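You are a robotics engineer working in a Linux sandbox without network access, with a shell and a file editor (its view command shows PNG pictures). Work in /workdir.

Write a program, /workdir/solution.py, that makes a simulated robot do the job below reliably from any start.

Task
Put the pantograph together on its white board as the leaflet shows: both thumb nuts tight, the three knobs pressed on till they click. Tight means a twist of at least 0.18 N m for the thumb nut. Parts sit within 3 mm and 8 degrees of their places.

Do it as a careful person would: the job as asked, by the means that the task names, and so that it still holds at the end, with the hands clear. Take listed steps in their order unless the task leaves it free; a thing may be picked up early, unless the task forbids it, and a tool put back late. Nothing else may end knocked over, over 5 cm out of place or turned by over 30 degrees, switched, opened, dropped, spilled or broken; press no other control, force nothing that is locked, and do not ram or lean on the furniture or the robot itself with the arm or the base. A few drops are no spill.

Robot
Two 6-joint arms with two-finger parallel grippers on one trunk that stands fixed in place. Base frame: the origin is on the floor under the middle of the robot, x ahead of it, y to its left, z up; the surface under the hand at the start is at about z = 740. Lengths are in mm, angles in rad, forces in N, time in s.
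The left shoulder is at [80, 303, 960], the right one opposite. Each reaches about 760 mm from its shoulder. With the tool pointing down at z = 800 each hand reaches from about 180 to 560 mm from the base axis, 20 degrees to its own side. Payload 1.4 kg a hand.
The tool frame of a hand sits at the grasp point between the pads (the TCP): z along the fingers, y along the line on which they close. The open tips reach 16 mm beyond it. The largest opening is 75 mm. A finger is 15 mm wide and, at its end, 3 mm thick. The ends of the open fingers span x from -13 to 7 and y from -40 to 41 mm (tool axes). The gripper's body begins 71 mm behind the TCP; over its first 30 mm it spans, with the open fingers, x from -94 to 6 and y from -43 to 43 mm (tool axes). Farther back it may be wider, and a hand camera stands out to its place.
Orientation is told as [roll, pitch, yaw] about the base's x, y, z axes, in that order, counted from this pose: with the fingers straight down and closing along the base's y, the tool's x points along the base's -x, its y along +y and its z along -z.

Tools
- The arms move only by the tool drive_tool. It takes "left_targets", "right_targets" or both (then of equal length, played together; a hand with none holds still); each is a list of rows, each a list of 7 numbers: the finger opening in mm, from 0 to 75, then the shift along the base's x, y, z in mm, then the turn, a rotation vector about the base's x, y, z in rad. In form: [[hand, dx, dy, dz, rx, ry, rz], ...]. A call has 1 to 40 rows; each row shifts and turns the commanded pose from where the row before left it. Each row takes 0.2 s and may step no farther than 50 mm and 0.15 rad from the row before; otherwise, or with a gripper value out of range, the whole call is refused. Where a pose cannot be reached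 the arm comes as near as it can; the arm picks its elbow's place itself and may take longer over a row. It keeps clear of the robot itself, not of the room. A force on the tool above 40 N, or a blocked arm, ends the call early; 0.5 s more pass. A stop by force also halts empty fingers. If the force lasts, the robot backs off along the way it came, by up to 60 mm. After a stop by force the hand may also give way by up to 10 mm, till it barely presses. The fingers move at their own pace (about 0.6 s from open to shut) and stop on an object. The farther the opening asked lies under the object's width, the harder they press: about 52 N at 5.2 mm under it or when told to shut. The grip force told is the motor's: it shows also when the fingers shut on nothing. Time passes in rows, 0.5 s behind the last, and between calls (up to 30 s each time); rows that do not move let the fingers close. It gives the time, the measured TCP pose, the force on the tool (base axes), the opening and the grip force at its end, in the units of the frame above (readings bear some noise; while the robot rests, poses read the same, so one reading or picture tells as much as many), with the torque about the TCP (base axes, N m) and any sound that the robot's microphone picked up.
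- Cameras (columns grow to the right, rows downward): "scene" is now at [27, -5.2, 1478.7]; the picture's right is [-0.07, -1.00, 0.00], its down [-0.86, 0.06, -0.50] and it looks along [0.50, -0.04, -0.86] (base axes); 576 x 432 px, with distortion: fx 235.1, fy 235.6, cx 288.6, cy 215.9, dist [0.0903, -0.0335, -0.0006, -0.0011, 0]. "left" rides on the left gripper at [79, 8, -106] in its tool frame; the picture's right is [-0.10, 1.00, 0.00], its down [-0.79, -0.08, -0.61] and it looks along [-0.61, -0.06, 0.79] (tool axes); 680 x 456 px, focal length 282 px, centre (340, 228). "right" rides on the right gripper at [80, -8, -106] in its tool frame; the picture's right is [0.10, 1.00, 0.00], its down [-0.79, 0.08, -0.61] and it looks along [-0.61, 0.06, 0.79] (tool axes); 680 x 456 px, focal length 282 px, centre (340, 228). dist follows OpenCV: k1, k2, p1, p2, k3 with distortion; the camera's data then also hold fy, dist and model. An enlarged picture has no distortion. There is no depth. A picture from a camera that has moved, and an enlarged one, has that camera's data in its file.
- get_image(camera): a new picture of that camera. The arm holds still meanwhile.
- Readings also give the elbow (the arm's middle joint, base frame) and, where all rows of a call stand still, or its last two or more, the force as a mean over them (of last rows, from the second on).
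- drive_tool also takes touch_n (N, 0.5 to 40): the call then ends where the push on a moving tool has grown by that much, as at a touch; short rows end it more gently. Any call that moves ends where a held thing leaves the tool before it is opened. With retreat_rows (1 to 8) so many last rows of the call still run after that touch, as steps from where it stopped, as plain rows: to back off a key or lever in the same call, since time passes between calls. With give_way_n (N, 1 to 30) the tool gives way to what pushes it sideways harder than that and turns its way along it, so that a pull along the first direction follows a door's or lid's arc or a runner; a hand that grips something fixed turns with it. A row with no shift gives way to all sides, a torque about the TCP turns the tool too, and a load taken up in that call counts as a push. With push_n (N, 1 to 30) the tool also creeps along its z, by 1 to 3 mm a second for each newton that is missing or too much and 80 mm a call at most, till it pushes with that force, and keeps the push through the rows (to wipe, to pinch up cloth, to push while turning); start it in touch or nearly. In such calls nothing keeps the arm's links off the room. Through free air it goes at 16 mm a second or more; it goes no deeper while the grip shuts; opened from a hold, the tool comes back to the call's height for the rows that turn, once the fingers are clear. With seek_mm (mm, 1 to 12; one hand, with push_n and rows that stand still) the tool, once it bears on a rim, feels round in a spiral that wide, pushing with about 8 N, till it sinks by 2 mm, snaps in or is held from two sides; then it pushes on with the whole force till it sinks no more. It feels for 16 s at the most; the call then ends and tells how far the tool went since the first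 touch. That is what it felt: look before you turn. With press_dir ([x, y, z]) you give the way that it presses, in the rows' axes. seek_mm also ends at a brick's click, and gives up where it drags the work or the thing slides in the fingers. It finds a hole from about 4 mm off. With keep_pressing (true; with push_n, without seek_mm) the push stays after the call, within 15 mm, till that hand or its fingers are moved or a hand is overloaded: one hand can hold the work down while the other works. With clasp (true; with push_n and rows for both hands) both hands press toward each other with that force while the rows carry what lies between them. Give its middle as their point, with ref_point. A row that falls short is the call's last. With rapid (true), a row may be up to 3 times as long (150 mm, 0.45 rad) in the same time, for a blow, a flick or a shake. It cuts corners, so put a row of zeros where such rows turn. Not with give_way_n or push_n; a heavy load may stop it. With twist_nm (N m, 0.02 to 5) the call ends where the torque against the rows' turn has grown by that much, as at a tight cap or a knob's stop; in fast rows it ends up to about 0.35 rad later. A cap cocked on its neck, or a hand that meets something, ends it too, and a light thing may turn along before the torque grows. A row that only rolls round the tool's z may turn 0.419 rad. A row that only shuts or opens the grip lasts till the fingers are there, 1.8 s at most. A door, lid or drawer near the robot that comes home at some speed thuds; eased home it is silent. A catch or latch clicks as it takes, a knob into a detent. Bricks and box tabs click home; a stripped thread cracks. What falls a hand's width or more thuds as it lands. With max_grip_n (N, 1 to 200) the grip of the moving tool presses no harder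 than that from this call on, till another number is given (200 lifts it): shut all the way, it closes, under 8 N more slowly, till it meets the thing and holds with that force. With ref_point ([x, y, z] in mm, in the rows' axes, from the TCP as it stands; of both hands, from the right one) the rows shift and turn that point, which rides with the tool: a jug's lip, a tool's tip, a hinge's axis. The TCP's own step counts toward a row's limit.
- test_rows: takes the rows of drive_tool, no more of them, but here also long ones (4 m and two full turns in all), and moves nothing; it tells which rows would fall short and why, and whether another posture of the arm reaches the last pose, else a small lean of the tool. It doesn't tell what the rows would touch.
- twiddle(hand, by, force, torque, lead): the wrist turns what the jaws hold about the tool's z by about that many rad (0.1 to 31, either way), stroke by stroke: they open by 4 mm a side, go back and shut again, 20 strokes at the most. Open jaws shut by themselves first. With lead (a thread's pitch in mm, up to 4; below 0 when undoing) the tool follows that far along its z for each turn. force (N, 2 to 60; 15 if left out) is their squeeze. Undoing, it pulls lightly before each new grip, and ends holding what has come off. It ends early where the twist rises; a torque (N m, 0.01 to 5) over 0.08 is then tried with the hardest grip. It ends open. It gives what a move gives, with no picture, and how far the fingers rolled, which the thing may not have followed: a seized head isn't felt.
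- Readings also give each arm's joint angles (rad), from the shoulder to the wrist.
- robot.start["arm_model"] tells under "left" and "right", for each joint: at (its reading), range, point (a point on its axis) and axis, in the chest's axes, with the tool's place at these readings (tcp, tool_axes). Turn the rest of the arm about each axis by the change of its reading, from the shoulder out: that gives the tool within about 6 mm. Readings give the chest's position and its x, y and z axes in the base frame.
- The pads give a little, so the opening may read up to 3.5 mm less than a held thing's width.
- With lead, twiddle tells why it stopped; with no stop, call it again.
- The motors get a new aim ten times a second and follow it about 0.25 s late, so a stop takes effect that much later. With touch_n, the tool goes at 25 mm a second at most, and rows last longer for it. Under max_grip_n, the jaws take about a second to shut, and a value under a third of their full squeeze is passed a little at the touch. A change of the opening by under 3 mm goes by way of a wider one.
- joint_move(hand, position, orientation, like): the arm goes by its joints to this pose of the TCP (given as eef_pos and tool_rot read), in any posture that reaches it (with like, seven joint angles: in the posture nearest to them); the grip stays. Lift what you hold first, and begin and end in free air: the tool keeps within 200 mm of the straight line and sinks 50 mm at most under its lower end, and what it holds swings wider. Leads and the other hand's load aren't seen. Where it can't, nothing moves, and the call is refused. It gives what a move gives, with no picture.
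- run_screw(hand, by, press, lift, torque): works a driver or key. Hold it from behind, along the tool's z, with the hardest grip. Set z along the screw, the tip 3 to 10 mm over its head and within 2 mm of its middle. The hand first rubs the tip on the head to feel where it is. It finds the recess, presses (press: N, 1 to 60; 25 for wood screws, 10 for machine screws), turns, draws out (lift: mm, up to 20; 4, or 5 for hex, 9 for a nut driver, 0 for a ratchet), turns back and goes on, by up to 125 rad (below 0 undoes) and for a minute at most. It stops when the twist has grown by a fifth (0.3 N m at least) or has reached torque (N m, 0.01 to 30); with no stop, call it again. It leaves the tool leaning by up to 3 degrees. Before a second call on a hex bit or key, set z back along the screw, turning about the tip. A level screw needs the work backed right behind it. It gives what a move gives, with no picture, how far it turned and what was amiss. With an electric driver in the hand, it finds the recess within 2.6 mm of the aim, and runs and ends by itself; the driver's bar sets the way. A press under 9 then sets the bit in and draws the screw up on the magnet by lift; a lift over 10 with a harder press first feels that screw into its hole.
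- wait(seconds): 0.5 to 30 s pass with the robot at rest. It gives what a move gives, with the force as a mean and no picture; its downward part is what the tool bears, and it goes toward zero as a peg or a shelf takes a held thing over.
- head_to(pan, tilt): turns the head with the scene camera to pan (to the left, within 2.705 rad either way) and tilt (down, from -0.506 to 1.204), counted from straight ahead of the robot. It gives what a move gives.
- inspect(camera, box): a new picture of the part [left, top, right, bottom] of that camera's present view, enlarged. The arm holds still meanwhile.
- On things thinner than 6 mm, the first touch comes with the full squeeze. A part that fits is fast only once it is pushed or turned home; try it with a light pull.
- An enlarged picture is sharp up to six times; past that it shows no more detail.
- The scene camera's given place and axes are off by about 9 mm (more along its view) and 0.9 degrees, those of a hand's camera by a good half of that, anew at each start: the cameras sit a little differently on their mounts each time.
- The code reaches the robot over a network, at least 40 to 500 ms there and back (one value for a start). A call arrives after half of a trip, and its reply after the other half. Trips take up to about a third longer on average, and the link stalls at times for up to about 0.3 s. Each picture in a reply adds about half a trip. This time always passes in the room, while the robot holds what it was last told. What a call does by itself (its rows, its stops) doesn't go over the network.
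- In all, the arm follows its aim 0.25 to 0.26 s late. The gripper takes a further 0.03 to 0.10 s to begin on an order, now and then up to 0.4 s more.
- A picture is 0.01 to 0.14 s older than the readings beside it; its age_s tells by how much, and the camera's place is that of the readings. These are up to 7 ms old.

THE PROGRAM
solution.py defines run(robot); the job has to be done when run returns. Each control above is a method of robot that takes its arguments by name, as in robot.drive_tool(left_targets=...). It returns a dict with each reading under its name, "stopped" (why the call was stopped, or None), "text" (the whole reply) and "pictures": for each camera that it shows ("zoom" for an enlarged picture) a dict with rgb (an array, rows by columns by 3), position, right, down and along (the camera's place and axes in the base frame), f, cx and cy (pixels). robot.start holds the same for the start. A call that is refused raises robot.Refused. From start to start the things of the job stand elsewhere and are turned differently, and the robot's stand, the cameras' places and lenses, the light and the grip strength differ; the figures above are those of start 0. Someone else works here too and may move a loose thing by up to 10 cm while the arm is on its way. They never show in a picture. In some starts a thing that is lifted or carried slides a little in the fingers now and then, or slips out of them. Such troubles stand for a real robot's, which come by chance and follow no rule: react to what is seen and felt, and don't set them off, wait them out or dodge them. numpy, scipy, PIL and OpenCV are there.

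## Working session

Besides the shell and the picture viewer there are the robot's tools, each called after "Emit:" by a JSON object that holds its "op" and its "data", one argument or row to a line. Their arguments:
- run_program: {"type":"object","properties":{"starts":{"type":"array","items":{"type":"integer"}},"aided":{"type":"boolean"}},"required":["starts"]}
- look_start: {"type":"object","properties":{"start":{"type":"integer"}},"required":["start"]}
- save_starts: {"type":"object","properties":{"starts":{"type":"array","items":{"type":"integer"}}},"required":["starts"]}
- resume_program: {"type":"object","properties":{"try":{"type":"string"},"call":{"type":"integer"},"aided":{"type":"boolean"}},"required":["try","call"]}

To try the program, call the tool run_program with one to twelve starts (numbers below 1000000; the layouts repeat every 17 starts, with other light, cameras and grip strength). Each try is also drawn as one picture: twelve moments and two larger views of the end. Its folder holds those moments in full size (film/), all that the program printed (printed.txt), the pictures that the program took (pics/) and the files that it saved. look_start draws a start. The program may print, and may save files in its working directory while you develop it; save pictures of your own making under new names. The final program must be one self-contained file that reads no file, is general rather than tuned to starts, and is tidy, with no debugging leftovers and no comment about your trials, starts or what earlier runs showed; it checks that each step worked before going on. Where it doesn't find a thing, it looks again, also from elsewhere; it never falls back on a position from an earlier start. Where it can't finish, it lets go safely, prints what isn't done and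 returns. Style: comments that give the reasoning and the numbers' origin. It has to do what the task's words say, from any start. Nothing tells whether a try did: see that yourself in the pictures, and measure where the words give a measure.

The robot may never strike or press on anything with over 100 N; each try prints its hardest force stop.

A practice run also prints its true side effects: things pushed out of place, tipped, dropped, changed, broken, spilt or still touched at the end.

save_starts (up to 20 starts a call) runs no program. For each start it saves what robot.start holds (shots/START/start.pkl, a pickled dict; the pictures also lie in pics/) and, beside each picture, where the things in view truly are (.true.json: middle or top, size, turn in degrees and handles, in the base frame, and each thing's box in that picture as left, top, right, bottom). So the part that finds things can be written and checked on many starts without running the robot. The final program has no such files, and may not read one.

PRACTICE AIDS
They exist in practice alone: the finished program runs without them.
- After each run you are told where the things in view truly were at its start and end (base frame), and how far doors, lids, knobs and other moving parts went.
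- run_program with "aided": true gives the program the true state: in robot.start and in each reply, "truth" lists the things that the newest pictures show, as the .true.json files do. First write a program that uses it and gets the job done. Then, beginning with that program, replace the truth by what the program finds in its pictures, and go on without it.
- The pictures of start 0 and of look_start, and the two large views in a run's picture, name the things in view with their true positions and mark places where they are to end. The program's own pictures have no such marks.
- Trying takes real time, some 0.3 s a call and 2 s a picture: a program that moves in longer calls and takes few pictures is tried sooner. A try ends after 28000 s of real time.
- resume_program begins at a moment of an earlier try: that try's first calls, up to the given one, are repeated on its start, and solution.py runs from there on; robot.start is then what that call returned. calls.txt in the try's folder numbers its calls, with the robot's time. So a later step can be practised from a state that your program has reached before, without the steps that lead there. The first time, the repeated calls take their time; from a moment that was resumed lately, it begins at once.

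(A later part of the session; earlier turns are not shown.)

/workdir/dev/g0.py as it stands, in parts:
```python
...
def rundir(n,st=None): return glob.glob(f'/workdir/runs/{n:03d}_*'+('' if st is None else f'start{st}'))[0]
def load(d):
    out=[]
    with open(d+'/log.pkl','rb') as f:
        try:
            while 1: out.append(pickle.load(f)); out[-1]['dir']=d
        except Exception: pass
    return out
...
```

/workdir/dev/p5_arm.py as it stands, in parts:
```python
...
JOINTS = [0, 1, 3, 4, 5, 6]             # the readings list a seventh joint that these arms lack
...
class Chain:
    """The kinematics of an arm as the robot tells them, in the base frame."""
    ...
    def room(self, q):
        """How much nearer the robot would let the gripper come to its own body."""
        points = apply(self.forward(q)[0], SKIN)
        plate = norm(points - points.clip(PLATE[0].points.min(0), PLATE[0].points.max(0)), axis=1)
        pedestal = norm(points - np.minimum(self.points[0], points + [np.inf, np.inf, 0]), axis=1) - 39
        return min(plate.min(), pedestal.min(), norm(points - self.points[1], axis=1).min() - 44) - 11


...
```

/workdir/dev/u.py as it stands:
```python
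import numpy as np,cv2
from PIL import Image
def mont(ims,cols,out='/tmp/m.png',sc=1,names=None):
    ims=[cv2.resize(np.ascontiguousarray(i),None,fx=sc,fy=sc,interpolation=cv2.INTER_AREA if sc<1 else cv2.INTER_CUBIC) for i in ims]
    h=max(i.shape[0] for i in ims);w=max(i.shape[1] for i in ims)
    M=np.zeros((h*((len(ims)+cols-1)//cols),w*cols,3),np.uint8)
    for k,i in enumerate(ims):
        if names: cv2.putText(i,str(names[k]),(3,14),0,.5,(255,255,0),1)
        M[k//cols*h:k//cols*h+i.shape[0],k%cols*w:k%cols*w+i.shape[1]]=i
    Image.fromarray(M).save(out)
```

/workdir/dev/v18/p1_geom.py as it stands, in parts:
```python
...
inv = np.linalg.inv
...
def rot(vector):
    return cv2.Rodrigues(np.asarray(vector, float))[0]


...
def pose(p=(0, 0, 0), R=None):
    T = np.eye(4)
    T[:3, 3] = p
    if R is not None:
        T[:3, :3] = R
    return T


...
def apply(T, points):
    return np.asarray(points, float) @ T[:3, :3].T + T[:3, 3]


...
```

```bash
cd /workdir/dev; cat p9_job.py
```

```text
# ---------------------------------------------------------------------------------------------
# Handling one thing
# ---------------------------------------------------------------------------------------------

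THREAD_PITCH = 1.25     # the posts are M8
TIGHT = 0.45            # N m: twice the 0.18 that is asked, and the wrist's friction, which shows in the reading


class Worker(Hand):
    """A hand that picks things up, fits them, presses and turns them."""
    gape = GAPE
    source = None       # where the held thing was taken from, and with which grasp

    # Looking

    def sees(self, thing, T):
        """Whether the thing is clear of the robot's plate for the camera of a tool at T."""
        return not hidden(thing.centre[None], (T @ self.mount)[:3, 3], [(PLATE, pose([18, 0, 0]) @ self.base)])[0]

    def go_and_see(self, thing, T):
        """Travel to about 40 mm behind the pose T, where the camera has the thing in view."""
        T = self.lenient(self.aloft(T @ pose([0, 0, -40])))
        while not self.sees(thing, T) and T[0, 3] < thing.centre[0] + 150:
            T = pose([10, 0, 0]) @ T
        self.travel(T)

    def visit(self, thing, roll=0.0):
        self.opening = 75
        p = np.r_[self.doorway(thing.centre)[:2], 0]
        self.go_and_see(thing, tool_at(p, self.bearing(p) + roll * self.outward))

    def examine(self, thing):
        """See from near how a fallen thing lies; returns whether it is there at all."""
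        fits = []
        for roll in (0, -0.8, 0.8):
            self.visit(thing, roll)
            view = self.view()
            self.fix(view)
            fits.append(fit_fallen(self.close_up(view, thing, thing.T, 24), thing, 8, self.bodies(thing)))
            say('examine',thing.kind,round(fits[-1].support,2),fits[-1].count,apply(fits[-1].T,thing.middle),round(tilt_of(fits[-1].T),2))
            if fits[-1].support > 0.75:
                break
        fit = max(fits, key=attrgetter("evidence"))
        T = fit.T
        if T[2, 2] < 0 and ("bar" in thing.kind or "ring" in thing.kind):     # these have no wrong side
            T = T @ pose(2 * thing.middle, DOWN)
        grounded = thing.resting(T, ground_at(T[:3, 3]))
        thing.T, thing.spotted = grounded if T[2, 3] < grounded[2, 3] + 4 else T, None
        return fit.support > 0.55

    def survey(self, roll):
        """Look round from high above this hand's side of the board."""
        self.opening, p = 75, np.array([-20, 140 * self.outward, 220])
        self.travel(self.lenient(tool_at(p, self.bearing(p) + roll * self.outward, -0.2), 0.1))
        view = self.view()
        self.fix(view)
        return Survey(self.robot, self.side, view, self.things, [(PLATE, self.base), *gripper(self.T, self.width)])

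    def sight(self, thing, doubt):
        """Look at a loose thing. A small miss is put down to the arm, which is less sure than the survey."""
        spread = spread_about(thing.T, pose(thing.centre), [doubt, doubt, 0.6 * doubt, 0.005, 0.005, 0.4 * doubt / thing.size])
        fit = Fit(self.close_up(self.view(), thing, thing.T, 3 * doubt), thing.solids, thing.T, spread, self.bodies(thing))
        miss = apply(fit.T, thing.middle) - thing.centre
        say('sight',thing.kind,round(fit.support,2),fit.count,miss,round(gap(thing.T,fit.T)[5],2))
        if fit.support < 0.55 or norm(miss) > 5 * doubt:
            raise Trouble(f"the {thing.kind} is not where it was")
        self.drift -= miss
        thing.T = pose(-miss) @ fit.T

    def look_at(self, thing, T):
        """Fit a thing that should be at about the pose T on the board; returns whether it is seen."""
        view = self.view()
        self.fix(view)
        tilt = 0.25 / thing.points[:, 0].max()
        fit = Fit(self.close_up(view, thing, T, 10), thing.solids, T,
                  [1.5, 1.5, 2.5, tilt, tilt, 0 if thing.turns == ROUND else 0.03], self.bodies(thing))
        say('check',thing.kind,round(fit.support,2),fit.count,mm(gap(T,fit.T)))
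        if fit.support > 0.5:
            thing.T = fit.T
        return fit.support > 0.5

    def finds_in_place(self, step, thing):
        return self.look_at(thing, raised(step.T, step.slack / 2)) and step.holds(thing)

    # Picking up and setting down

    def take_hold(self, thing, grasp):
        width = HOLD[thing.kind][0]
        self.opening = width + self.gape
        self.go_and_see(thing, thing.T @ grasp)
        # Steel is hard to tell from afar, so the lead holder is first found by its block.
        blocks = [other for other in self.things if "block" in other.kind and norm(gap(other.T, thing.T)[:2]) < 5]
        self.sight((blocks + [thing])[0], 6)
        clear = apply(thing.T, thing.points)[:, 2].max() - apply(thing.T @ grasp, self.focus)[2] + 19
        self.shift(self.above(thing.T @ grasp, clear))
        if self.sees(thing, self.T):
            self.sight(thing, 2)
        if norm(self.off(thing.T @ grasp)[:2]) > 5:
            self.shift(self.above(thing.T @ grasp, clear))
        left = self.steer(thing.T @ grasp, 0, 12)
        say('at grasp',self.off(thing.T@grasp),mm(gap(thing.T@grasp,self.T))[3:])
        if left > 4:
            raise Trouble(f"the fingers stopped {left:.0f} mm too high at the {thing.kind}")
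        self.relax()
        self.grip(0)
        if not width - 5 < self.width < width + 2:
            raise Trouble(f"the fingers closed to {self.width} mm on the {thing.kind}")
        # The fingers have centred and squared it.
        self.in_hand = moved(inv(grasp), gap(inv(grasp), inv(self.T) @ thing.T) * [1, 0, 1, 0, 1, 0])
        self.held, self.source = thing, (thing.T, grasp)

    def pick(self, thing, grasp):
        self.take_hold(thing, grasp)
        self.rise(50 if thing.kind == "lead holder" else 20)

    def set_down(self, place, grasp):
        thing = self.held
        goal = thing.resting(place @ grasp @ self.in_hand, apply(place, thing.points)[:, 2].min()) @ inv(self.in_hand)
        self.travel(self.lenient(raised(goal, 50 if thing.kind == "lead holder" else 14)))
        self.fix(self.view())
        left=self.steer(goal, -3, 8)
        say('set down',round(left,1))
        self.release()
        thing.T = pose([*thing.T[:2, 3], place[2, 3]], place[:3, :3])

    def release(self):
        self.relax()
        self.held.T, self.held = self.T @ self.in_hand, None
        self.grip(self.width + self.gape)
        self.rise(30)

    def clear_off(self):
        """Get out of the way, whatever has happened. What is held is put back, or else lowered where it is."""
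        def put_back():
            self.relax()
            self.rise(45)
            self.set_down(*self.source)

        def lower():
            self.steer(self.T, TABLE - self.T[2, 3], 12)
            self.release()

        def leave():
            self.relax()
            self.grip(self.opening or min(self.width + GAPE, 75))
            self.rise(45)

        for move in (put_back, put_back, lower, leave, self.park):
            if not self.parked and bool(self.held) == (move in (put_back, lower)):
                with suppress(Trouble, self.robot.Refused):
                    move()

    # Fitting

    def measure(self):
        """See how the thing lies in the fingers, in which it may slide at any time. Returns the pictures."""
        thing, view = self.held, self.view()
        self.fix(view)
        T = self.T @ self.in_hand
        pictures, fits = self.close_up(view, thing, T, 16), []
        for doubt in (1.5, 5):
            spread = spread_about(T, self.T @ pose([0, 0, PINCH]), [doubt, 0.6, doubt, 0.015, 0.02 * doubt, 0.008])
            if "foot" in thing.kind:    # held by its round pin, it can also spin
                spread = np.c_[spread, np.r_[0, 0, 0, T[:3, 2] * 0.05 * doubt]]
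            fits.append(Fit(pictures, thing.solids, T, spread, self.bodies(thing)))
            if fits[-1].support > 0.8:
                break
        fit = max(fits, key=lambda fit: fit.support + 0.08 * (fit is fits[0]))
        say('measure',[round(float(f.support),2) for f in fits],fit.count,mm(gap(self.in_hand,inv(self.T)@fit.T)),self.width)
        if fit.support < 0.45:
            raise Trouble(f"the {thing.kind} is not seen in the fingers")
        self.in_hand = inv(self.T) @ fit.T
        return pictures

    def tool_for(self, target, grasp):
        """The pose of the tool that brings what it holds to target, turned as near to the grasp as may be."""
        off = yaw_of(grasp @ self.in_hand)
        if self.held.turns != ROUND:
            off -= wrap(off, 2 * np.pi / self.held.turns)
        return target @ upright([0, 0, 0], off) @ inv(self.in_hand)

    def target(self, step, seats, pictures):
        """The step's place, moved to where its pins or its hole are seen: the feet have play in their pockets."""
        points, shifts = [], []
        for joint in [joint for joint in step.joints if joint in seats or joint == "anchor"]:
            points.append(np.r_[JOINT[joint], step.T[2, 3] + step.entry])
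            shifts.append(np.zeros(3))
            if joint in seats:
                seat, home = seats[joint]
                spread = [0.7, 0.7, 0.2, 0.004, 0.004, 0.5 / seat.points[:, 0].max()]
                fit = Fit(pictures, seat.solids, seat.T, spread, self.bodies(seat))
                seat.T = fit.T if fit.support > 0.5 else seat.T
                shifts[-1] = apply(seat.T @ inv(home), points[-1]) - points[-1]
                say('  seat',joint,round(fit.support,2),fit.count,shifts[-1])
        if not points:
            return step.T
        arms = points - np.mean(points, 0)
        yaw = np.cross(arms, shifts)[:, 2].sum() / ((arms ** 2).sum() + 1)
        shift = np.mean(shifts, 0) + np.cross([0, 0, yaw], step.T[:3, 3] - np.mean(points, 0))
        return moved(step.T, np.r_[shift[:2], 0, 0, 0, yaw])

    def line_up(self, step, grasp, seats):
        """Look and correct in turn, 11 mm over the pins or the hole; returns the tool's pose at the step's place."""
        for _ in range(5):
            goal = self.tool_for(self.target(step, seats, self.measure()), grasp)
            mouth = raised(goal, step.entry)
            above = self.hover(self.joints_for(mouth), mouth, 11)
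            say('aside',self.off(self.model(above)[0]),(self.q-above)*1e3)
            # What the wrist makes up for tilts the thing, by 0.02 rad for 4 mm.
            if (abs(self.q - above)[:3] > (0.008, 0.016, 0.014)).any() or self.off(mouth)[2] < 6:
                self.shift(above)
            elif self.align(mouth) < 0.008:
                break
        return goal

    def put(self, step, grasp, seats):
        """Line the thing up and lower it. If it catches on a ledge, lift it a little and try 1 mm aside."""
        mouth = raised(self.tool_for(step.T, grasp), step.entry)
        self.travel(self.model(self.hover(self.joints_for(mouth), mouth, 16))[0])
        for _ in range(3):
            goal = self.line_up(step, grasp, seats)
            for aside in [(0, 0), (1, 0), (-1, 0), (0, 1), (0, -1), (2, 0), (-2, 0)]:
                aim = pose(rot([0, 0, yaw_of(goal)]) @ [*aside, 0]) @ goal
                if any(aside):
                    self.align(raised(aim, self.steer(aim, left + 4)))
                left = self.steer(aim, step.slack - 1.5, through=step.entry)
                say('sits',aside,self.off(goal),mm(gap(goal,self.T))[3:])
                if left < step.slack + 2.5:
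                    return
            self.steer(goal, step.entry + 11, 8)
        raise Trouble(f"the {step.kind} stays {left:.0f} mm above its place")

    def press(self, clicks):
        """Push the knob in the fingers down, ever harder; returns whether more clicks than these were heard."""
        q = self.q
        for force in range(8, 25, 4):       # it takes about 5 N, and friction swallows 3
            self.drive(np.linspace(self.aim, q + self.bearing_down(q, force), 4)[1:])
            say('press',force,self.reading('wrist_force'),self.clicks-clicks)
            if self.clicks > clicks:
                return True
        return False

    # Turning a nut

    def sweep(self, planner, grasp):
        """The widest run of yaws through which this grasp can turn the planner's nut clockwise."""
        p = planner.thing.T[:3, 3]
        yaws = self.bearing(p) + np.linspace(1.75, -1.75, 26)
        tools = np.array([upright(p, yaw) @ grasp for yaw in yaws])
        able = (self.margin(raised(tools, 25)) > 0.12) & (self.roughly(tools)[:, 2] > 0.65)
        able &= planner.gripper_crowding(tools) < np.inf
        run = max(np.split(np.arange(len(yaws)), np.flatnonzero(np.diff(able)) + 1), key=lambda run: able[run].sum())
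        return yaws[run[able[run]]]

    def swing(self, p, grasp, yaws, force=0.0, **options):
        """Turn the grasp about the upright through p. The wrist's own axis lies beside the fingers."""
        aims = [self.joints_for(upright(p, yaw) @ grasp) for yaw in yaws]
        return self.drive([aim + self.bearing_down(aim, force) for aim in aims], **options)

    def stroke(self, nut, grasp, yaws):
        """Grip the nut, turn it and let go; returns whether it got tight.

        The hand bears down all the while, so that the foot stays in the pocket that keeps it from turning.
        """
        p, tight = nut.T[:3, 3], False
        self.steer(upright(p, yaws[0]) @ grasp, 0, 12)
        g=gap(upright(p, yaws[0]) @ grasp,self.T)[:3]
        self.grip(0)
        if abs(self.width - HOLD[nut.kind][0] + 1.5) > 3.5:
            raise Trouble(f"the fingers closed to {self.width} mm on the nut")
        if not self.swing(p, grasp, yaws[1:], 3, twist_nm=0.2):
            yaw = yaws.mean() + wrap(yaw_of(self.T @ inv(grasp)) - yaws.mean())
            M=[round(yaw-yaws[0],2)]
            while yaw > yaws[-1] - 0.1 and not tight:
                self.swing(p, grasp, [yaw - 0.03, yaw - 0.06], 3)
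                yaw, tight = yaw - 0.06, self.reading("moment")[2] > TIGHT
                M.append(self.reading('moment')[2])
            say('  twist',np.array(M)*100,(self.q-self.aim)*1e3)
        say('stroke',g,(self.T@inv(grasp))[:3,3]-p,self.reading('moment')*100,self.reading('wrist_force'),self.width)
        self.relax()
        self.grip(HOLD[nut.kind][0] + GAPE)
        return tight

    def find_nut(self, nut):
        if not self.look_at(nut, upright(nut.T[:3, 3])):
            raise Trouble("the nut is not seen on its post")

    def tighten(self, nut, step, grasp, yaws):
        self.opening = HOLD[nut.kind][0] + GAPE
        self.travel(raised(upright(nut.T[:3, 3], yaws[0]) @ grasp, 25))
        self.find_nut(nut)
        advance = THREAD_PITCH * np.ptp(yaws) / (2 * np.pi)
        for count in range(int(gap(step.T, nut.T)[2] / advance) + 8):
            if self.stroke(nut, grasp, yaws):
                self.rise(30)
                self.find_nut(nut)
                if gap(step.T, nut.T)[2] > 2:
                    raise Trouble("the nut went stiff above the bar")
                return
            nut.T = raised(nut.T, -advance)
            self.swing(nut.T[:3, 3] + [0, 0, 7], grasp, yaws[::-1])
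            if count % 4 == 0:
                self.find_nut(nut)
                say('nut z',gap(step.T, nut.T)[:3])
        raise Trouble("the nut turns and turns without getting tight")
```

```bash
cd /workdir/dev; cat pa_job.py ck.py harness.py
```

```text
# ---------------------------------------------------------------------------------------------
# The job
# ---------------------------------------------------------------------------------------------

class Step:
    """One part of the leaflet: its joints, its height there, and the height at which it meets them.

    It slides down to slack above its place; the rest takes turning or pressing.
    """

    def __init__(self, kind, joints, z, meets, slack=0.0):
        self.kind, self.joints, self.entry, self.slack = kind, joints.split(), meets - z, slack
        first, last = JOINT[self.joints[0]], JOINT[self.joints[-1]]
        self.T = upright([*(first + last) / 2, z], np.arctan2(*(last - first)[::-1]))
        self.name = f"{kind} ({', '.join(self.joints)})"

    def holds(self, thing):
        """Whether the thing is on its pins or in its hole, which leave it 1 mm of play; else it is 5 mm off or more."""
        miss = gap(self.T, thing.T)
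        yaw = 0 if thing.turns == ROUND else wrap(yaw_of(thing.T) - yaw_of(self.T), 2 * np.pi / thing.turns)
        return norm(miss[:2]) < 4.5 and miss[2] < self.slack + 2.5 and np.hypot(tilt_of(thing.T), yaw) < 0.12


STEPS = [Step("pivot foot", "far", 0, 5.6), Step("pivot foot", "near", 0, 5.6),
         Step("threaded foot", "left", 0, 5.6), Step("threaded foot", "right", 0, 5.6),
         Step("long bar", "anchor left far", FOOT_TOP, 49.5), Step("short bar", "near right", FOOT_TOP, 49.5),
         Step("short bar", "near left", LOWER_TOP, 49.5), Step("long bar", "lead right far", LOWER_TOP, 49.5),
         Step("thumb nut", "left", UPPER_TOP, 50, 7.5), Step("thumb nut", "right", UPPER_TOP, 50, 7.5),
         Step("anchor knob", "anchor", LOWER_TOP, 40, 3), Step("pivot knob", "far", UPPER_TOP, 49, 3),
         Step("pivot knob", "near", UPPER_TOP, 49, 3),
         Step("lead holder", "lead", 0, UPPER_TOP), Step("ring weight", "lead", 58, 71)]
TRIES = 7


class Job:
    def __init__(self, robot):
        self.robot, self.things, self.head, self.survey = robot, [], None, None
        self.hands = [Worker(robot, side, self.things) for side in ("left", "right")]
        self.parts, self.done = {}, set()       # the thing taken for each step, and the finished steps
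        self.troubles = Counter()

    @property
    def remaining(self):
        return [step for step in STEPS if step not in self.done]

    def make_way(self, hand=None):
        for other in self.hands:
            if other is not hand:
                other.park()

    def hand_near(self, thing):
        hand = min(self.hands, key=lambda hand: norm(apply(hand.base, hand.chain.points[1]) - thing.centre))
        self.make_way(hand)
        return hand

    # Knowing where everything is

    def prepare(self):
        self.make_way()
        head = Head(self.robot)
        self.things[:] = [head.find_leaflet()]
        head.survey(self.things).complete(fallen=False)
        for hand in self.hands:
            self.make_way(hand)
            hand.calibrate(head.base)
        self.head = head

    def still_in_place(self, step, thing):
        """What is screwed on, clicked on or covered stays. If the head is in doubt about the rest, a hand looks."""
        covered = any(set(later.joints) & set(step.joints) for later in STEPS[STEPS.index(step) + 1:] if later in self.parts)
        if step in self.done and (step.slack or covered or self.survey.confirms(thing)):
            return True
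        thing.T = step.T
        hand = self.hand_near(thing)
        for roll in (0, 0.8):
            hand.visit(thing, roll)
            if hand.finds_in_place(step, thing):
                return True
        return False

    def look_round(self):
        """Forget what is no longer where it was, and find what is missing."""
        self.make_way()
        self.survey = self.head.survey(self.things)
        loose = [thing for thing in self.things if thing.kind in KIT and thing not in self.parts.values()]
        for thing in loose:
            if thing.spotted is not None or not self.survey.confirms(thing):
                say('forget',thing.kind,thing.centre)
                self.things.remove(thing)
        for step in reversed(STEPS):
            if step in self.parts and not self.still_in_place(step, self.parts[step]):
                say('NOT IN PLACE',step.name)
                self.things.remove(self.parts.pop(step))
                self.done.discard(step)
        self.survey.complete(fallen=True)

    def suspects(self, step):
        """What may be a part for this step: the known things, then whatever the head, then the hands make out."""
        loose = [thing for thing in self.things if thing.kind == step.kind and thing not in self.parts.values()]
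        yield from sorted(loose, key=lambda thing: norm(thing.centre - step.T[:3, 3]))
        yield from self.survey.candidates(step.kind, fallen=True)[:3]
        for hand in self.hands:
            for roll in (1.7, 0.4, -1.2):
                self.make_way(hand)
                yield from hand.survey(roll).candidates(step.kind, fallen=True)[:2]

    def find(self, step):
        for thing in self.suspects(step):
            if thing not in self.things:
                self.things.append(thing)
            if thing.spotted is None or self.hand_near(thing).examine(thing):
                return thing
            self.things.remove(thing)
        raise Trouble(f"no loose {step.kind} is to be seen")

    # Working

    def plan(self, step):
        """The next carry of the step's part. In a tight spot the fingers open only half as wide."""
        thing = self.parts[step]
        for gape in (GAPE, GAPE / 2):
            planner=Planner(thing, self.things, gape)
            if plan := planner.plan(self.hands, step.T, 0.4 * self.troubles[step]):
                hand, first, last, place = plan
                say('PLAN',step.name,hand.side,thing.centre,place[:3,3],gape,planner.dbg,np.arcsin([-(thing.T@first)[2,0],-(place@last)[2,0]]),hand.roughly(thing.T@first)[[2,5]],hand.roughly(place@last)[[2,5]])
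                plan[0].gape = gape
                self.make_way(plan[0])
                return plan
        raise Trouble(f"no hand can get at the {step.kind}")

    def fetch(self, step):
        """Pick the step's part up, by way of stops if no one grasp does for both ends. Returns hand and grasp."""
        for _ in range(6):
            hand, first, last, place = self.plan(step)
            hand.pick(self.parts[step], first)
            if place is step.T:
                return hand, last
            hand.set_down(place, last)
        raise Trouble(f"the {step.kind} does not get into a grasp in which it can be fitted")

    def fit_part(self, step):
        seats = {joint: (thing, earlier.T) for earlier, thing in self.parts.items() for joint in earlier.joints
                 if "foot" in earlier.kind or joint == "lead"}
        thing = self.parts[step] = self.find(step)
        hand, grasp = self.fetch(step)
        clicks = hand.clicks
        hand.put(step, grasp, seats)
        if "knob" in step.kind and hand.press(clicks):
            self.done.add(step)
        hand.release()
        if not hand.finds_in_place(step, thing):
            raise Trouble(f"the {step.kind} is not seen in its place")

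    def press_again(self, step):
        hand, grasp, _, _ = self.plan(step)
        clicks = hand.clicks
        hand.take_hold(self.parts[step], grasp)
        clicked = hand.press(clicks)
        hand.release()
        if not clicked:
            raise Trouble(f"no click is heard from the {step.kind}")

    def tighten(self, step):
        """Tighten a nut with the hand and the lean that give the longest strokes."""
        planner, options = Planner(self.parts[step], self.things), []
        for hand in self.hands:
            for grasp, lean in zip(planner.grasps[:, 0, 0], LEANS):
                if 0.2 < lean < 0.55:
                    yaws = hand.sweep(planner, grasp)
                    options.append((len(yaws) - 12 * lean - 2 * hand.parked, hand, grasp, yaws))
        _, hand, grasp, yaws = max(options, key=itemgetter(0))
        say('TIGHTEN',hand.side,round(np.arccos(-grasp[2,2]),2),len(yaws))
        if len(yaws) < 5:
            raise Trouble("no hand has room to turn the nut")
        self.make_way(hand)
        hand.tighten(self.parts[step], step, grasp, yaws)

    def do(self, step):
        if step not in self.parts:
            self.fit_part(step)
        if "knob" in step.kind and step not in self.done:
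            self.press_again(step)
        if "nut" in step.kind:
            self.tighten(step)
        self.done.add(step)

    def work(self):
        """Look round and do the next step, in turn, till all is seen to be done or one step has failed too often."""
        step = None
        for _ in range(4 * len(STEPS)):
            try:
                if not self.head:
                    self.prepare()
                self.look_round()
                if not self.remaining:
                    return
                step = self.remaining[0]
                save(self)
                self.do(step)
            except (Trouble, self.robot.Refused) as trouble:
                say('TROUBLE',trouble)
                print(f"Trouble: {trouble}.")
                for hand in self.hands:
                    hand.clear_off()
                self.troubles[step] += 1
                if self.troubles[step] == TRIES:
                    return


def run(robot):
    job = Job(robot)
    job.work()
    for hand in job.hands:
        hand.clear_off()
    if job.remaining:
        print(f"Not done: {'; '.join(step.name for step in job.remaining)}.")
    else:
        print("The pantograph is put together.")
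RESUME=None; STOP_AT=None; SKIP=(); DROPS={}
class Halt(BaseException): pass
def save(job):
    i=STEPS.index(job.remaining[0])
    st=dict(n=NCALL[0],things=[(t.kind,t.T,t.spotted) for t in job.things],parts={STEPS.index(s):job.things.index(t) for s,t in job.parts.items()},done=[STEPS.index(s) for s in job.done],
            hands=[{k:v for k,v in h.__dict__.items() if k not in('robot','things','chain','held')} for h in job.hands],view=job.head.view.__dict__,base=job.head.base,start=job.robot.start)
    pickle.dump(st,open(f'state{i}_{NCALL[0]}.pkl','wb')); say('STATE',i)
    if STOP_AT is not None and i>=STOP_AT: raise Halt
def restore(job,f):
    st=pickle.load(open(f,'rb')); job.robot.start=st['start']; job.__init__(job.robot); NCALL[0]=st['n']
    job.things+=[Thing(*t) for t in st['things']]; job.parts={STEPS[s]:job.things[t] for s,t in st['parts'].items()}; job.done={STEPS[s] for s in st['done']}
    for h,d in zip(job.hands,st['hands']): h.__dict__.update(d)
    job.head=Head.__new__(Head); job.head.robot=job.robot; job.head.base=st['base']; job.head.view=Picture.__new__(Picture); job.head.view.__dict__.update(st['view'])
_work=Job.work
def _w(job):
    if RESUME: restore(job,RESUME)
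    job.done|={STEPS[i] for i in SKIP}
    try: _work(job)
    except Halt: pass
    finally: keep(what='final',truth=TRUTH[0])
Job.work=_w

NDROP=0; DROPSETS=[(0,1,2,3),(4,5,6,7,8,9,8,9),(10,11,12,13,14)]; CUR=[None]
_do=Job.do
def _d(job,step):
    if NDROP and not CUR[0]:
        rng=np.random.default_rng(int(abs(sum(job.robot.start['left_eef_pos'])+sum(job.robot.start['right_eef_pos']))*10))
        for s in DROPSETS: DROPS[int(rng.choice(s))]=rng.uniform(.3,.85)
        say('drops',DROPS)
    CUR[0]=step; _do(job,step)
Job.do=_d
_tr=Hand.travel
def _t(h,goal):
    if h.held and STEPS.index(CUR[0]) in DROPS:
        way=h.way_to(goal); h.drive(way[:int(len(way)*DROPS.pop(STEPS.index(CUR[0])))+1]); say('DROP',h.held.kind,(h.T@h.in_hand)[:3,3]); h.held=None; h.grip(h.width+20); raise Trouble('test drop')
    _tr(h,goal)
Hand.travel=_t



# ---- development harness ----
import pickle, time, sys, traceback
np.set_printoptions(precision=1, suppress=True, linewidth=200)
LOG = []; _f = []; NCALL = [0]; NOW = [0]; PICNO = {}; TRUTH = [None]
def say(*a):
    if not _f: _f.append(open('log.txt', 'w'))
    print(f'[{NCALL[0]} {NOW[0]:.0f}s]', *a, file=_f[0], flush=True)
def keep(**k):
    with open('log.pkl', 'ab') as f: pickle.dump(dict(n=NCALL[0], **k), f)
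class Spy:
    def __init__(s, robot): s._r = robot; s.start = robot.start; s.Refused = robot.Refused; keep(what='start', start={k: v for k, v in robot.start.items()})
    def __getattr__(s, name):
        f = getattr(s._r, name)
        def g(**k):
            r = f(**k); NCALL[0] += 1; NOW[0] = r.get('t', NOW[0])
            for c, p in (r.get('pictures') or {}).items(): p['no'] = (NCALL[0], c); cv2.imwrite(f'p{NCALL[0]:04d}.png', np.ascontiguousarray(p['rgb'][..., ::-1]))
            if r.get('truth'): TRUTH[0] = r['truth']
            keep(what='call', name=name, args=k, r={a: ({c: {x: y for x, y in p.items() if x != 'rgb'} for c, p in v.items()} if a == 'pictures' else v) for a, v in r.items()})
            if r.get('stopped'): say('STOP', r['stopped'])
            if r.get('heard'): say('SOUND', name, r['heard'])
            if 'out of reach' in r['text']: say('SHORT', r['text'].split('out of reach')[1].split('\n')[0][35:])
            return r
        return g
_pi = Picture.__init__
def _p(s, data, camera): _pi(s, data, camera); s.no = data.get('no')
Picture.__init__ = _p
def _name(solids):
    for k, v in list(SHAPE.items()) + [('BOARD', BOARD), ('PALM', PALM), (-1, FINGERS[-1]), (1, FINGERS[1])]:
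        if v is solids: return k
def _pic(p): return dict(no=p.no, f=p.f, centre=p.centre, camera=p.camera.copy())
_fi = Fit.__init__
def _ff(s, pictures, solids, guess, spread, others=()):
    _fi(s, pictures, solids, guess, spread, others)
    keep(what='fit', kind=_name(solids), pics=[_pic(p) for p in pictures], guess=guess, spread=spread, others=[(_name(a), T) for a, T in others], T=s.T, support=s.support, count=s.count, doubt=s.doubt, by=sys._getframe(1).f_code.co_name)
Fit.__init__ = _ff
def mm(t): return np.asarray(t) * [1, 1, 1, 1e3, 1e3, 1e3]
_le = Arm.learn
def _l(s, seen, cov):
    a = gap(s.T, seen); _le(s, seen, cov); keep(what='learn', side=s.side, q=s.q, seen=seen, cov=cov, miss=a, local=s.local, errors=s.errors, base=s.told_base, mount=s.mount)
Arm.learn = _l
_run = run
def run(robot):
    t = time.time(); c = time.process_time()
    try: _run(Spy(robot))
    except Exception: say(traceback.format_exc()); print(traceback.format_exc()[-300:])
    say('real', time.time() - t, 'cpu', time.process_time() - c)
```

```bash
cd /workdir/dev; cat lg; cat body.py | head -60; for s in 30 25 17; do grep -n -B3 -m2 "SHORT" ../runs/019_start$s/log.txt | cut -c1-260; done
```

```text
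#!/bin/bash
awk -v a=$3 -v b=$4 '{n=substr($1,2)+0} n>=a && n<=b' /workdir/runs/0$1_*start$2/log.txt | sed 's/  */ /g; s/ [0-9]*s\]/]/' | grep -v "${5:-XXX}" | cut -c1-200
from g0 import *
import re
L=load(rundir(12,14))+load(rundir(12,12))+load(rundir(13))
D=[]
for e in L:
    if e['what']!='t': continue
    m=re.search(r'\(row (\d+): ([^;]*); short by ([\d.]+)',e['text'])
    if m and 'body' not in m[2]: continue
    x=360-(int(m[1])-1)*10+float(m[3]) if m else 125
    D.append((x,e['y'],e['z'],e['yaw'],e['lean']))
D=np.array(D)
33-[98 248s] examine pivot foot 0.95 442 [ -52.9 -155.6   11.4] 1.59
34-[98 248s] PLAN pivot foot (far) right [ -52.9 -155.6   11.3] [-105. -160.    0.] 16.0 (2.8, -0.62, 0) [ 1.  -0.6] [2.8 0.6] [1.4 0.4]
35-[101 264s] sight pivot foot 0.94 316 [ 1.5 -0.6 -0.2] -0.01
36:[102 267s] SHORT  row 4 (row 4: the arm would meet the robot's body; short by 5.0 mm and 0.0 rad)
--
43-[123 319s] examine pivot foot 0.93 442 [ -52.8 -155.5   11.2] 1.59
44-[123 319s] PLAN pivot foot (far) right [ -52.8 -155.5   11.3] [-105. -160.    0.] 16.0 (3.0, -0.62, 0) [ 1.  -0.6] [2.7 0.6] [1.4 0.4]
45-[126 334s] sight pivot foot 0.96 365 [ 0.6 -0.6 -0. ] -0.0
46:[127 336s] SHORT  row 3 (row 3: the arm would meet the robot's body; short by 4.0 mm and 0.0 rad)
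108-[229 377s] examine threaded foot 0.9 454 [-25.9 -81.9  10.6] 1.57
109-[229 377s] PLAN threaded foot (right) right [-25.9 -81.9  11. ] [ 105. -160.    0.] 16.0 (2.9, 0.94, 0) [-0.6  0.9] [ 2.7 -1.8] [2.6 0.2]
110-[240 401s] sight threaded foot 0.85 418 [0.  1.9 1.5] -0.0
111:[241 402s] SHORT  row 2 (row 2: the arm would meet the robot's body; short by 5.0 mm and 0.0 rad)
--
119-[270 453s] examine threaded foot 0.87 438 [-25.9 -82.7  12.5] 1.58
120-[270 453s] PLAN threaded foot (right) right [-25.9 -82.7  11.2] [ 105. -160.    0.] 16.0 (3.1, 0.98, 0) [-0.6  1. ] [ 2.7 -1.8] [2.6 0.2]
121-[280 474s] sight threaded foot 0.88 418 [0.3 2.9 1.8] 0.0
122:[281 475s] SHORT  row 2 (row 2: the arm would meet the robot's body; short by 5.0 mm and 0.0 rad)
597-[1128 2236s] examine lead holder 0.57 472 [-153.2 -216.8  -16.8] 1.51
598-[1128 2236s] PLAN lead holder (lead) right [-154.3 -209.3   -6.3] [ -88.  -155.6    0. ] 16.0 (5.0, 0.86, 0) [-0.6  0.9] [ 2.9 -1.8] [ 2.8 -0.5]
599-[1139 2263s] sight lead holder 0.65 263 [-2.  -4.2 -0.4] -0.08
600:[1140 2266s] SHORT  row 3 (row 3: the arm would meet the robot's body; short by 8.0 mm and 0.0 rad)
--
610-[1166 2340s] examine lead holder 0.64 458 [-154.6 -214.    -7.4] 1.57
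611-[1166 2340s] PLAN lead holder (lead) right [-152.4 -208.3   -6.1] [ -88.  -155.6    0. ] 16.0 (5.8, 0.98, 0) [-0.6  1. ] [ 2.9 -1.8] [ 2.9 -0.4]
612-[1177 2367s] sight lead holder 0.65 271 [-4.  -4.9 -2.7] -0.04
613:[1178 2369s] SHORT  row 4 (row 4: the arm would meet the robot's body; short by 12.0 mm and 0.0 rad)
```

```bash
cd /workdir/dev; cat g0.py; cat pl.py; cat b2.py | head -40
```

```text
import pickle,glob,sys,os
os.environ['OMP_NUM_THREADS']='1'
for f in sorted(glob.glob('/workdir/dev/p[0-9a-f]_*.py')): exec(compile(open(f).read(),f,'exec'))
from u import mont
from PIL import Image
np.set_printoptions(precision=1,suppress=True,linewidth=220)
def mm(t): return np.asarray(t)*[1,1,1,1e3,1e3,1e3]
def rundir(n,st=None): return glob.glob(f'/workdir/runs/{n:03d}_*'+('' if st is None else f'start{st}'))[0]
def load(d):
    out=[]
    with open(d+'/log.pkl','rb') as f:
        try:
            while 1: out.append(pickle.load(f)); out[-1]['dir']=d
        except Exception: pass
    return out
def getpic(d,m):
    p=Picture(dict(rgb=np.array(Image.open((glob.glob(f"{d}/p{m['no'][0]:04d}.png")+[f"{d}/pics/{m['no'][0]:03d}_{m['no'][1]}.png"])[0]).convert('RGB')),f=m['f'],cx=m['centre'][0]+.5,cy=m['centre'][1]+.5),m['camera']); return p
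def named(k): return {None:SHEET,**SHAPE,'BOARD':BOARD,'PALM':PALM,**FINGERS}[k]
def refit(e,**kw):
    a=dict(pictures=[getpic(e['dir'],m) for m in e['pics']],solids=named(e['kind']),guess=e['guess'],spread=e['spread'],others=[(named(k),T) for k,T in e['others'] if k is not None]); a.update(kw)
    return Fit(**a)
def draw(fit,k=0,gam=.7):
    e=fit.edges[k]; im=(255*(e.picture.rgb/255)**gam).astype(np.uint8); o=sum(len(x.points) for x in fit.edges[:k])
    for u,g in zip(e.linear(fit.T)[0],fit.found[o:]): cv2.circle(im,tuple(int(v*16) for v in u),16,(0,255,0) if g else (255,0,255),-1,cv2.LINE_AA,4)
    return im
def show(es,cols=4,sc=.55,out='/tmp/m1.png',k=0):
    ims=[];ns=[]
    for e in es:
        F=refit(e); ims.append(draw(F,min(k,len(F.edges)-1)) if F.support else getpic(e['dir'],e['pics'][0]).rgb); ns.append(f"{e['dir'].split('start')[-1]}:{e['n']} {e['by']} {e['kind']} {F.support:.2f}")
    mont(ims,cols,out,sc,ns)
def shape_fit(build,g0,sd,views,iters=5,reaches=(14,9,5,3,3,3,3,3)):
    g0=np.array(g0,float);sd=np.array(sd,float);g=g0.copy();fits=[None]*len(views)
    for it in range(iters):
        H=np.eye(len(g));b=-(g-g0)/sd; cache={}
        for vi,(pics,guess,spread,others,*ex) in enumerate(views):
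            key=tuple(ex)
            if key not in cache: cache[key]=(build(g,*ex),[build(g+np.eye(len(g))[k]*.02,*ex) for k in range(len(g))])
            S,Sd=cache[key]
            if fits[vi] is None: F=fits[vi]=Fit(pics,S,guess,spread,others)
            F=fits[vi]; F.edges=[Edges(p,S,F.T,others) for p in pics]; F.count=0; F.finely()
            reach=reaches[it]
            off,wo,G=(np.concatenate(c) for c in zip(*(e.search(F.T,reach) for e in F.edges)))
            P=np.vstack([e.points for e in F.edges]);N=np.vstack([e.normals for e in F.edges])
            sup=lambda S:np.array([(N@s.points.T).max(1)-(N*P).sum(1) for s in S])
            s0=sup(S); own=(abs(s0)+np.array([np.maximum((P@s.faces[:,:3].T+s.faces[:,3]).max(1),0) for s in S])).argmin(0); r=np.arange(len(P))
            k=norm(G[:,:3],axis=1)
            B=np.array([(sup(x)-s0)[own,r]/.02 for x in Sd]).T*k[:,None]*sd; A=G@F.spread
            w=wo/(1+(off/(reach/4))**2)/.7**2
            Haa=A.T@(A*w[:,None])+np.eye(A.shape[1]); Hba=B.T@(A*w[:,None]); K=Hba@inv(Haa)
            H+=B.T@(B*w[:,None])-K@Hba.T; b+=B.T@(w*off)-K@(A.T@(w*off)-F.x)
        if it<iters-1: g+=np.linalg.solve(H,b)*sd
    return g,np.sqrt(np.diag(inv(H)))*sd,fits
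from g0 import *
import g0,time
g0.say=lambda *a:0
class R: pass
def state(n,st,i):
    s=pickle.load(open(rundir(n,st)+f'/state{i}.pkl','rb')); r=R(); r.start=s['start']; things=[Thing(k,T) for k,T,*_ in s['things']]; hands=[]
    for side,d in zip(('left','right'),s['hands']):
        h=Hand(r,side,things); h.told_base=d['told_base']; h.mount=d['mount']; h.set_errors(d['errors']); hands.append(h)
    return things,hands,[p for k,T,p,*_ in s['things']]
def route(th,things,hands,T):
    out=[]; T0=th.T
    for _ in range(5):
        P=Planner(th,things)
        try: h,a,b,pl=P.plan(hands,T,0)
        except Trouble: out.append('NONE'); break
        out.append(f"{P.dbg[0] if not out else ''}{h.side[0]}{-np.arcsin((th.T@a)[2,0]):+.1f}{-np.arcsin((pl@b)[2,0]):+.1f}"+(f"k{P.dbg[2]}" if P.dbg[2] else '')+('L' if tilt_of(pl)>1 else ''))
        if pl is T: break
        th.T=pl
    th.T=T0; return '>'.join(out)
from b0 import *
out=pickle.load(open('fix5b.pkl','rb'))
def grav(k,q):
    T,Jm=k.fk(q,True); A,P=k.A,k.P
    ms=[(1,1.3,(P[1]+P[2])/2),(2,1.0,(P[2]+P[3])/2),(3,.45,(P[3]+P[4])/2),(4,.4,P[5]),(5,.7,T[:3,3]+T[:3,:3]@[-35,0,-100])]
    t=np.zeros(6)
    for j,m,c in ms:
        for i in range(j+1): t[i]+=A[i]@np.cross(c-P[i],[0,0,-m*9.81e-3])
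    return t
for st,o in out.items():
  for s in('left','right'):
    k=Kin(o['start'],s)
    R=[r for r in o['res'] if r['side']==s and r['good']>0.85 and r['info']['sd'][:3].max()<1.5]
    Ms=[inv(read_pose(r['r'],s))@r['Cr'] for r in R]; M=pose(Rot.from_matrix([m[:3,:3] for m in Ms]).mean().as_matrix(),np.mean([m[:3,3] for m in Ms],0))
    qj=np.array([np.array(r['r'][s+'_joint angles'])[J] for r in R])
    qe=np.array([k.ik(read_pose(r['r'],s),q)[0] for r,q in zip(R,qj)])
    qc=np.array([k.ik(r['Cr']@inv(M),q)[0] for r,q in zip(R,qj)])
    tau=np.array([grav(k,q) for q in qj])
    Tt=[o['B']@r['C']@inv(M) for r in R]
    line=f'{st} {s} {len(R)}'
    for nm,Q in(('j',qj),('e',qe),('c',qc)):
        sd=np.r_[[.05]*6,[.01]*6,[5]*3,[.01]*3,[1]*3]
        def f(x):
            x=x*sd; e=[]
            for q,t,T in zip(Q,tau,Tt):
                F=pose(None,x[18:21])@k.fk(q+x[:6]+x[6:12]*t)@pose(rv(x[15:18]),x[12:15])
                e.append(np.r_[(F[:3,3]-T[:3,3])/.5,logr(F[:3,:3]@T[:3,:3].T)/.003])
            return np.r_[np.ravel(e),x/sd]
        so=least_squares(f,np.zeros(21),loss='soft_l1'); e=so.fun[:-21].reshape(-1,6)*np.r_[[.5]*3,[3]*3]
        line+=f' {nm}{e.std(0)}'
    x=so.x*sd
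    print(line); print('    off',x[:6]*1000,'comp',x[6:12]*1000,'cam',x[12:15],x[15:18]*1000,'base',x[18:])
    if st==3 and s=='right':
        for q,t,ee in zip(Q,tau,e):
            print('      ',-np.linalg.solve(k.fk(q,True)[1],ee*np.r_[1,1,1,[1e-3]*3])*1000,t,q)
```

```bash
cd /workdir/dev; cat > t.py <<'E'
from g0 import *
for st,n in[(30,102),(25,241),(17,1140),(17,1178)]:
    L=load(rundir(19,st)); c=Chain(L[0]['start'],'right')
    e=[e for e in L if e['what']=='call' and e['n']==n][0]
    q=np.array(e['r']['right_joint angles'])[JOINTS]
    T=np.eye(4);P=[]
    for i,(p,a) in enumerate(zip(c.points,c.axes)):
        P.append(apply(T,p)); R=rot(a*(q[i]-c.at[i])); T=T@pose(p-R@p,R)
    T=T@c.tool
    print(st,q*100,c.room(q)); print(np.array(P).round().tolist(),T[:3,3],T[:3,2]*10,T[:3,0]*10)
    print(apply(inv(T),np.array(P[3:])))
print(c.limits.T*100)
print(e['r']['text'][:600])
E
python3 t.py
```

```text
30 [ 86.4  15.7 269.8 -48.5 221.5  60.7] 0.36785967568320643
[[60.0, -300.0, 919.0], [73.0, -285.0, 960.0], [100.0, -253.0, 1221.0], [182.0, -157.0, 1003.0], [234.0, -96.0, 977.0], [244.0, -117.0, 930.0]] [ 326.4 -110.8  818.4] [ 8.2  0.3 -5.7] [-5.7  0.3 -8.2]
[[ -69.4  -36.5 -225.5]
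 [ -76.5   22.5 -166.3]
 [ -44.     0.  -131. ]]
25 [ 111.2   13.6  260.1   15.   219.  -185.7] 6.7196100882613905
[[60.0, -300.0, 919.0], [69.0, -282.0, 960.0], [85.0, -250.0, 1222.0], [152.0, -114.0, 1020.0], [177.0, -63.0, 958.0], [182.0, -100.0, 921.0]] [ 295.1 -119.6  844.2] [ 6.1 -0.7 -7.9] [ 7.6 -2.3  6.1]
[[  -2.9   12.1 -226.6]
 [ -32.8  -37.9 -166.3]
 [ -44.    -0.  -131. ]]
17 [  85.2    1.2  280.5   14.5  217.5 -181. ] -2.439008236926526
[[60.0, -300.0, 919.0], [73.0, -285.0, 960.0], [75.0, -282.0, 1224.0], [164.0, -181.0, 1011.0], [198.0, -142.0, 945.0], [191.0, -180.0, 910.0]] [ 290.4 -233.5  829.2] [ 5.2 -2.6 -8.1] [ 6.9 -4.3  5.9]
[[  -3.2    9.9 -227.2]
 [ -34.6  -38.4 -166.3]
 [ -44.     0.  -131. ]]
17 [  83.4    6.1  277.5   17.5  213.6 -180.1] -5.125126741046813
[[60.0, -300.0, 919.0], [73.0, -285.0, 960.0], [84.0, -273.0, 1224.0], [172.0, -176.0, 1008.0], [205.0, -140.0, 940.0], [195.0, -179.0, 905.0]] [ 288.4 -234.5  819.4] [ 4.7 -2.8 -8.4] [ 7.2 -4.4  5.5]
[[  -5.4    9.  -228.8]
 [ -35.   -38.5 -166.3]
 [ -44.     0.  -131. ]]
[[-258.3 -153.6   54.  -153.6    3.5 -205.9]
 [ 301.9  205.9  305.4  153.6  310.7  205.9]]
t: 2369.4
left_eef_pos: [225.4, 547.8, 931.0]
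left_tool_rot: [-0.068, -0.044, 1.03]
left_wrist_force: [0.4, 0.1, -0.5]
left_moment: [0.02, -0.02, -0.01]
left_width: 74.8
left_finger_force: 0.0
left_joint angles: [-1.019, 0.241, 0.0, 1.745, 1.114, 1.504, 0.009]
left_elbow: [102.8, 370.9, 1216.1]
right_eef_pos: [288.5, -234.6, 819.3]
right_tool_rot: [-0.007, 0.579, 2.595]
right_wrist_force: [0.4, -0.7, 0.4]
right_moment: [0.0, 0.05, 0.0]
right_width: 32.2
right_finger_force: 0.0
right_joint angles: [0.834, 0.061, 0.0, 2.775, 0.175, 2.136, -1.801]
right_elbow: [84.2, -273.0, 1224.1]
right hand ou
```

```bash
cd /workdir/dev; ls ../runs/019_start30/ | grep -v "^p[0-9]" | head -20; ls ../runs/019_start30/film; grep -l test_rows *.py; cat e9.py
```

```text
calls.txt
film
film.png
log.pkl
log.txt
pics
printed.txt
solution.py
state0_118.pkl
state0_143.pkl
state0_168.pkl
state0_193.pkl
state0_218.pkl
state0_63.pkl
state0_94.pkl
00_0s.png
01_33s.png
02_61s.png
03_92s.png
04_127s.png
05_160s.png
06_195s.png
07_264s.png
08_334s.png
09_431s.png
10_509s.png
11_622s.png
e3.py
e8.py
p3_parts.py
def run(robot):
    job,i0=restore(robot,'/workdir/runs/011_start0/state8.pkl')
    target=upright([*JOINT['right'],UPPER_TOP])
    hand,thing,goal=job.fetch('thumb nut',target,12,enough=14)
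    z=(hand.T@hand.in_hand)[2,3]; say('z',z)
    G=grasps('thumb nut')[0][3,0]; b=hand.bearing(target[:3,3])
    N=hand.T@hand.in_hand; y0=yaw_of(hand.T@inv(G)); say('yaw',y0-b)
    at=lambda z,y:hand.joints_for(upright([*JOINT['right'],z],y)@G)
    def look():
        v=hand.view(); hand.fix(v); T=upright([*JOINT['right'],z])
        f=Fit(hand.close_up(v,thing,T,8),thing.solids,T,[1,1,3,.02,.02,0],hand.bodies(thing)); say('nut',f.support,mm(gap(target,f.T)),mm(f.doubt)); return f.T[2,3]
    look()
    for k in range(24):
        ys=np.linspace(y0,b-1.6,int((y0-b+1.6)/.14)+2)
        aims=[at(z-.5,y) for y in ys]; aims=[a+hand.bearing_down(a,2) for a in aims]
        ok=hand.drive(aims,**(dict(twist_nm=.15) if k else {}))
        say('stroke',k,ok,'yaw',yaw_of(hand.T@inv(G))-b,'z',(hand.T@inv(G))[:3,3]-target[:3,3],(hand.q-hand.aim)*1e3,hand.reading('moment')*100,hand.width,hand.reading('finger_force'))
        hand.held=None; hand.relax(); hand.opening=38; hand.drive([hand.aim]*3,max_grip_n=15)
        if not ok: break
        y0=b+1.6
        hand.drive([at(z+.5,y) for y in np.linspace(b-1.6,y0,24)])
        z=look()
        hand.grip(0)
    z=look()
    hand.drive([at(z+.5,y) for y in np.linspace(yaw_of(hand.T@inv(G)),b+.8,24)],max_grip_n=200)
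    hand.grip(0)
    for y in b+.8-.025*np.arange(24):
        hand.drive([at(z,y)]*3); say('tight',round(y-b,3),round(yaw_of(hand.T@inv(G))-b,3),(hand.q-hand.aim)*1e3,hand.reading('moment')*100,hand.width)
    hand.relax(); hand.grip(43); look(); hand.rise(40); look()
```

```bash
cd /workdir/dev; for s in 17 24 27; do echo == $s; grep -n -A14 "DROP lead" ../runs/019_start$s/log.txt | grep -v "  st \|confirm" | cut -c1-250; tail -3 ../runs/019_start$s/printed.txt| cut -c1-200; done
```

```text
== 17
576:[1047 2009s] DROP lead holder [ -77.  -157.3   80.4]
577-[1048 2010s] TROUBLE test drop
578-[1061 2032s] check lead holder 0.23 344 [  0.9   0.8   2.6 -54.  -37.1   0. ]
579-[1064 2040s] check lead holder 0.28 363 [  -1.    -0.9   -5.2   20.6 -143.1    0. ]
580-[1064 2040s] NOT IN PLACE lead holder (lead)
582-[1064 2040s]    cand lead holder []
583-[1064 2040s] STATE 13
584-[1064 2040s]    cand lead holder []
585-[1075 2072s]    cand lead holder [(0.7, 1.0, 68, 4, 347, 10, 2.4), (0.65, 0.88, 52, 76, 378, -9, 2.24), (0.59, 1.0, 14, 57, -40, 9, 0.45)]
586-[1078 2093s] examine lead holder 0.4 424 [  2.3 352.5   9.1] 1.72
587-[1081 2103s] examine lead holder 0.45 442 [  3.4 344.8  19.5] 1.82
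588-[1084 2114s] examine lead holder 0.43 404 [ -0.2 346.3  12.6] 1.9
589-[1088 2128s] examine lead holder 0.47 414 [ 66.2 378.1  -7.3] 1.15
590-[1091 2138s] examine lead holder 0.45 416 [ 81.6 364.6   2.8] 1.9
Trouble: no hand can get at the lead holder.
Trouble: the lead holder is not where it was.
Not done: lead holder (lead); ring weight (lead).
== 24
566:[1076 1644s] DROP lead holder [ -73.  -172.1   82.1]
567-[1077 1645s] TROUBLE test drop
568-[1090 1664s] check lead holder 0.16 353 [ -3.   -1.5  -4.3  45.2 -94.7   0. ]
569-[1093 1670s] check lead holder 0.23 346 [ -1.4   1.4   9.7 -72.5 -65.    0. ]
570-[1093 1670s] NOT IN PLACE lead holder (lead)
572-[1093 1670s]    cand lead holder [(0.59, 1.0, 22, -40, 101, 14, 2.68)]
573-[1093 1670s] STATE 13
574-[1097 1689s] examine lead holder 0.48 144 [-38.7 106.9  15.7] 1.4
575-[1100 1697s] examine lead holder 0.57 81 [-22.7 104.5  13.5] 2.18
576-[1103 1707s] examine lead holder 0.55 267 [-63.  119.5  22.2] 2.22
577-[1103 1707s] TROUBLE no hand can get at the lead holder
578-[1116 1731s] check lead holder 0.2 342 [  -1.2   -2.7   -6.5   18.8 -115.2    0. ]
579-[1119 1737s] check lead holder 0.21 365 [  -4.4   -2.5   -6.2  -21.5 -110.1    0. ]
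580-[1119 1737s] NOT IN PLACE lead holder (lead)
Trouble: no hand can get at the lead holder.
Trouble: no hand can get at the lead holder.
Not done: lead holder (lead); ring weight (lead).
== 27
553:[969 1639s] DROP lead holder [  18.5 -327.1   79.7]
554-[970 1640s] TROUBLE test drop
555-[983 1658s] check lead holder 0.26 339 [ -3.5   2.4  -0.9  68.4 -23.6   0. ]
556-[986 1664s] check lead holder 0.25 385 [ -3.9  -0.4  -5.   35.2 -99.    0. ]
557-[986 1664s] NOT IN PLACE lead holder (lead)
559-[986 1664s]    cand lead holder []
560-[986 1664s] STATE 13
561-[986 1664s]    cand lead holder []
562-[995 1692s]    cand lead holder [(0.6, 1.0, 34, -4, 364, -7, 2.63), (0.6, 0.88, 36, 69, 364, -2, 2.36), (0.76, 1.0, 28, -1, 57, 8, 0.98)]
563-[998 1707s] examine lead holder 0.42 406 [ -8.3 362.8   9.1] 1.75
564-[1001 1715s] examine lead holder 0.41 412 [ 11.1 375.3  -0.3] 1.87
565-[1004 1725s] examine lead holder 0.37 414 [ 11.7 359.9  -4.4] 1.71
566-[1007 1734s] examine lead holder 0.47 440 [ 70.2 354.5  -1.5] 1.42
567-[1010 1742s] examine lead holder 0.46 440 [ 78.4 382.9 -15.2] 1.39
Trouble: no hand can get at the lead holder.
Trouble: no loose lead holder is to be seen.
Not done: lead holder (lead); ring weight (lead).
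```

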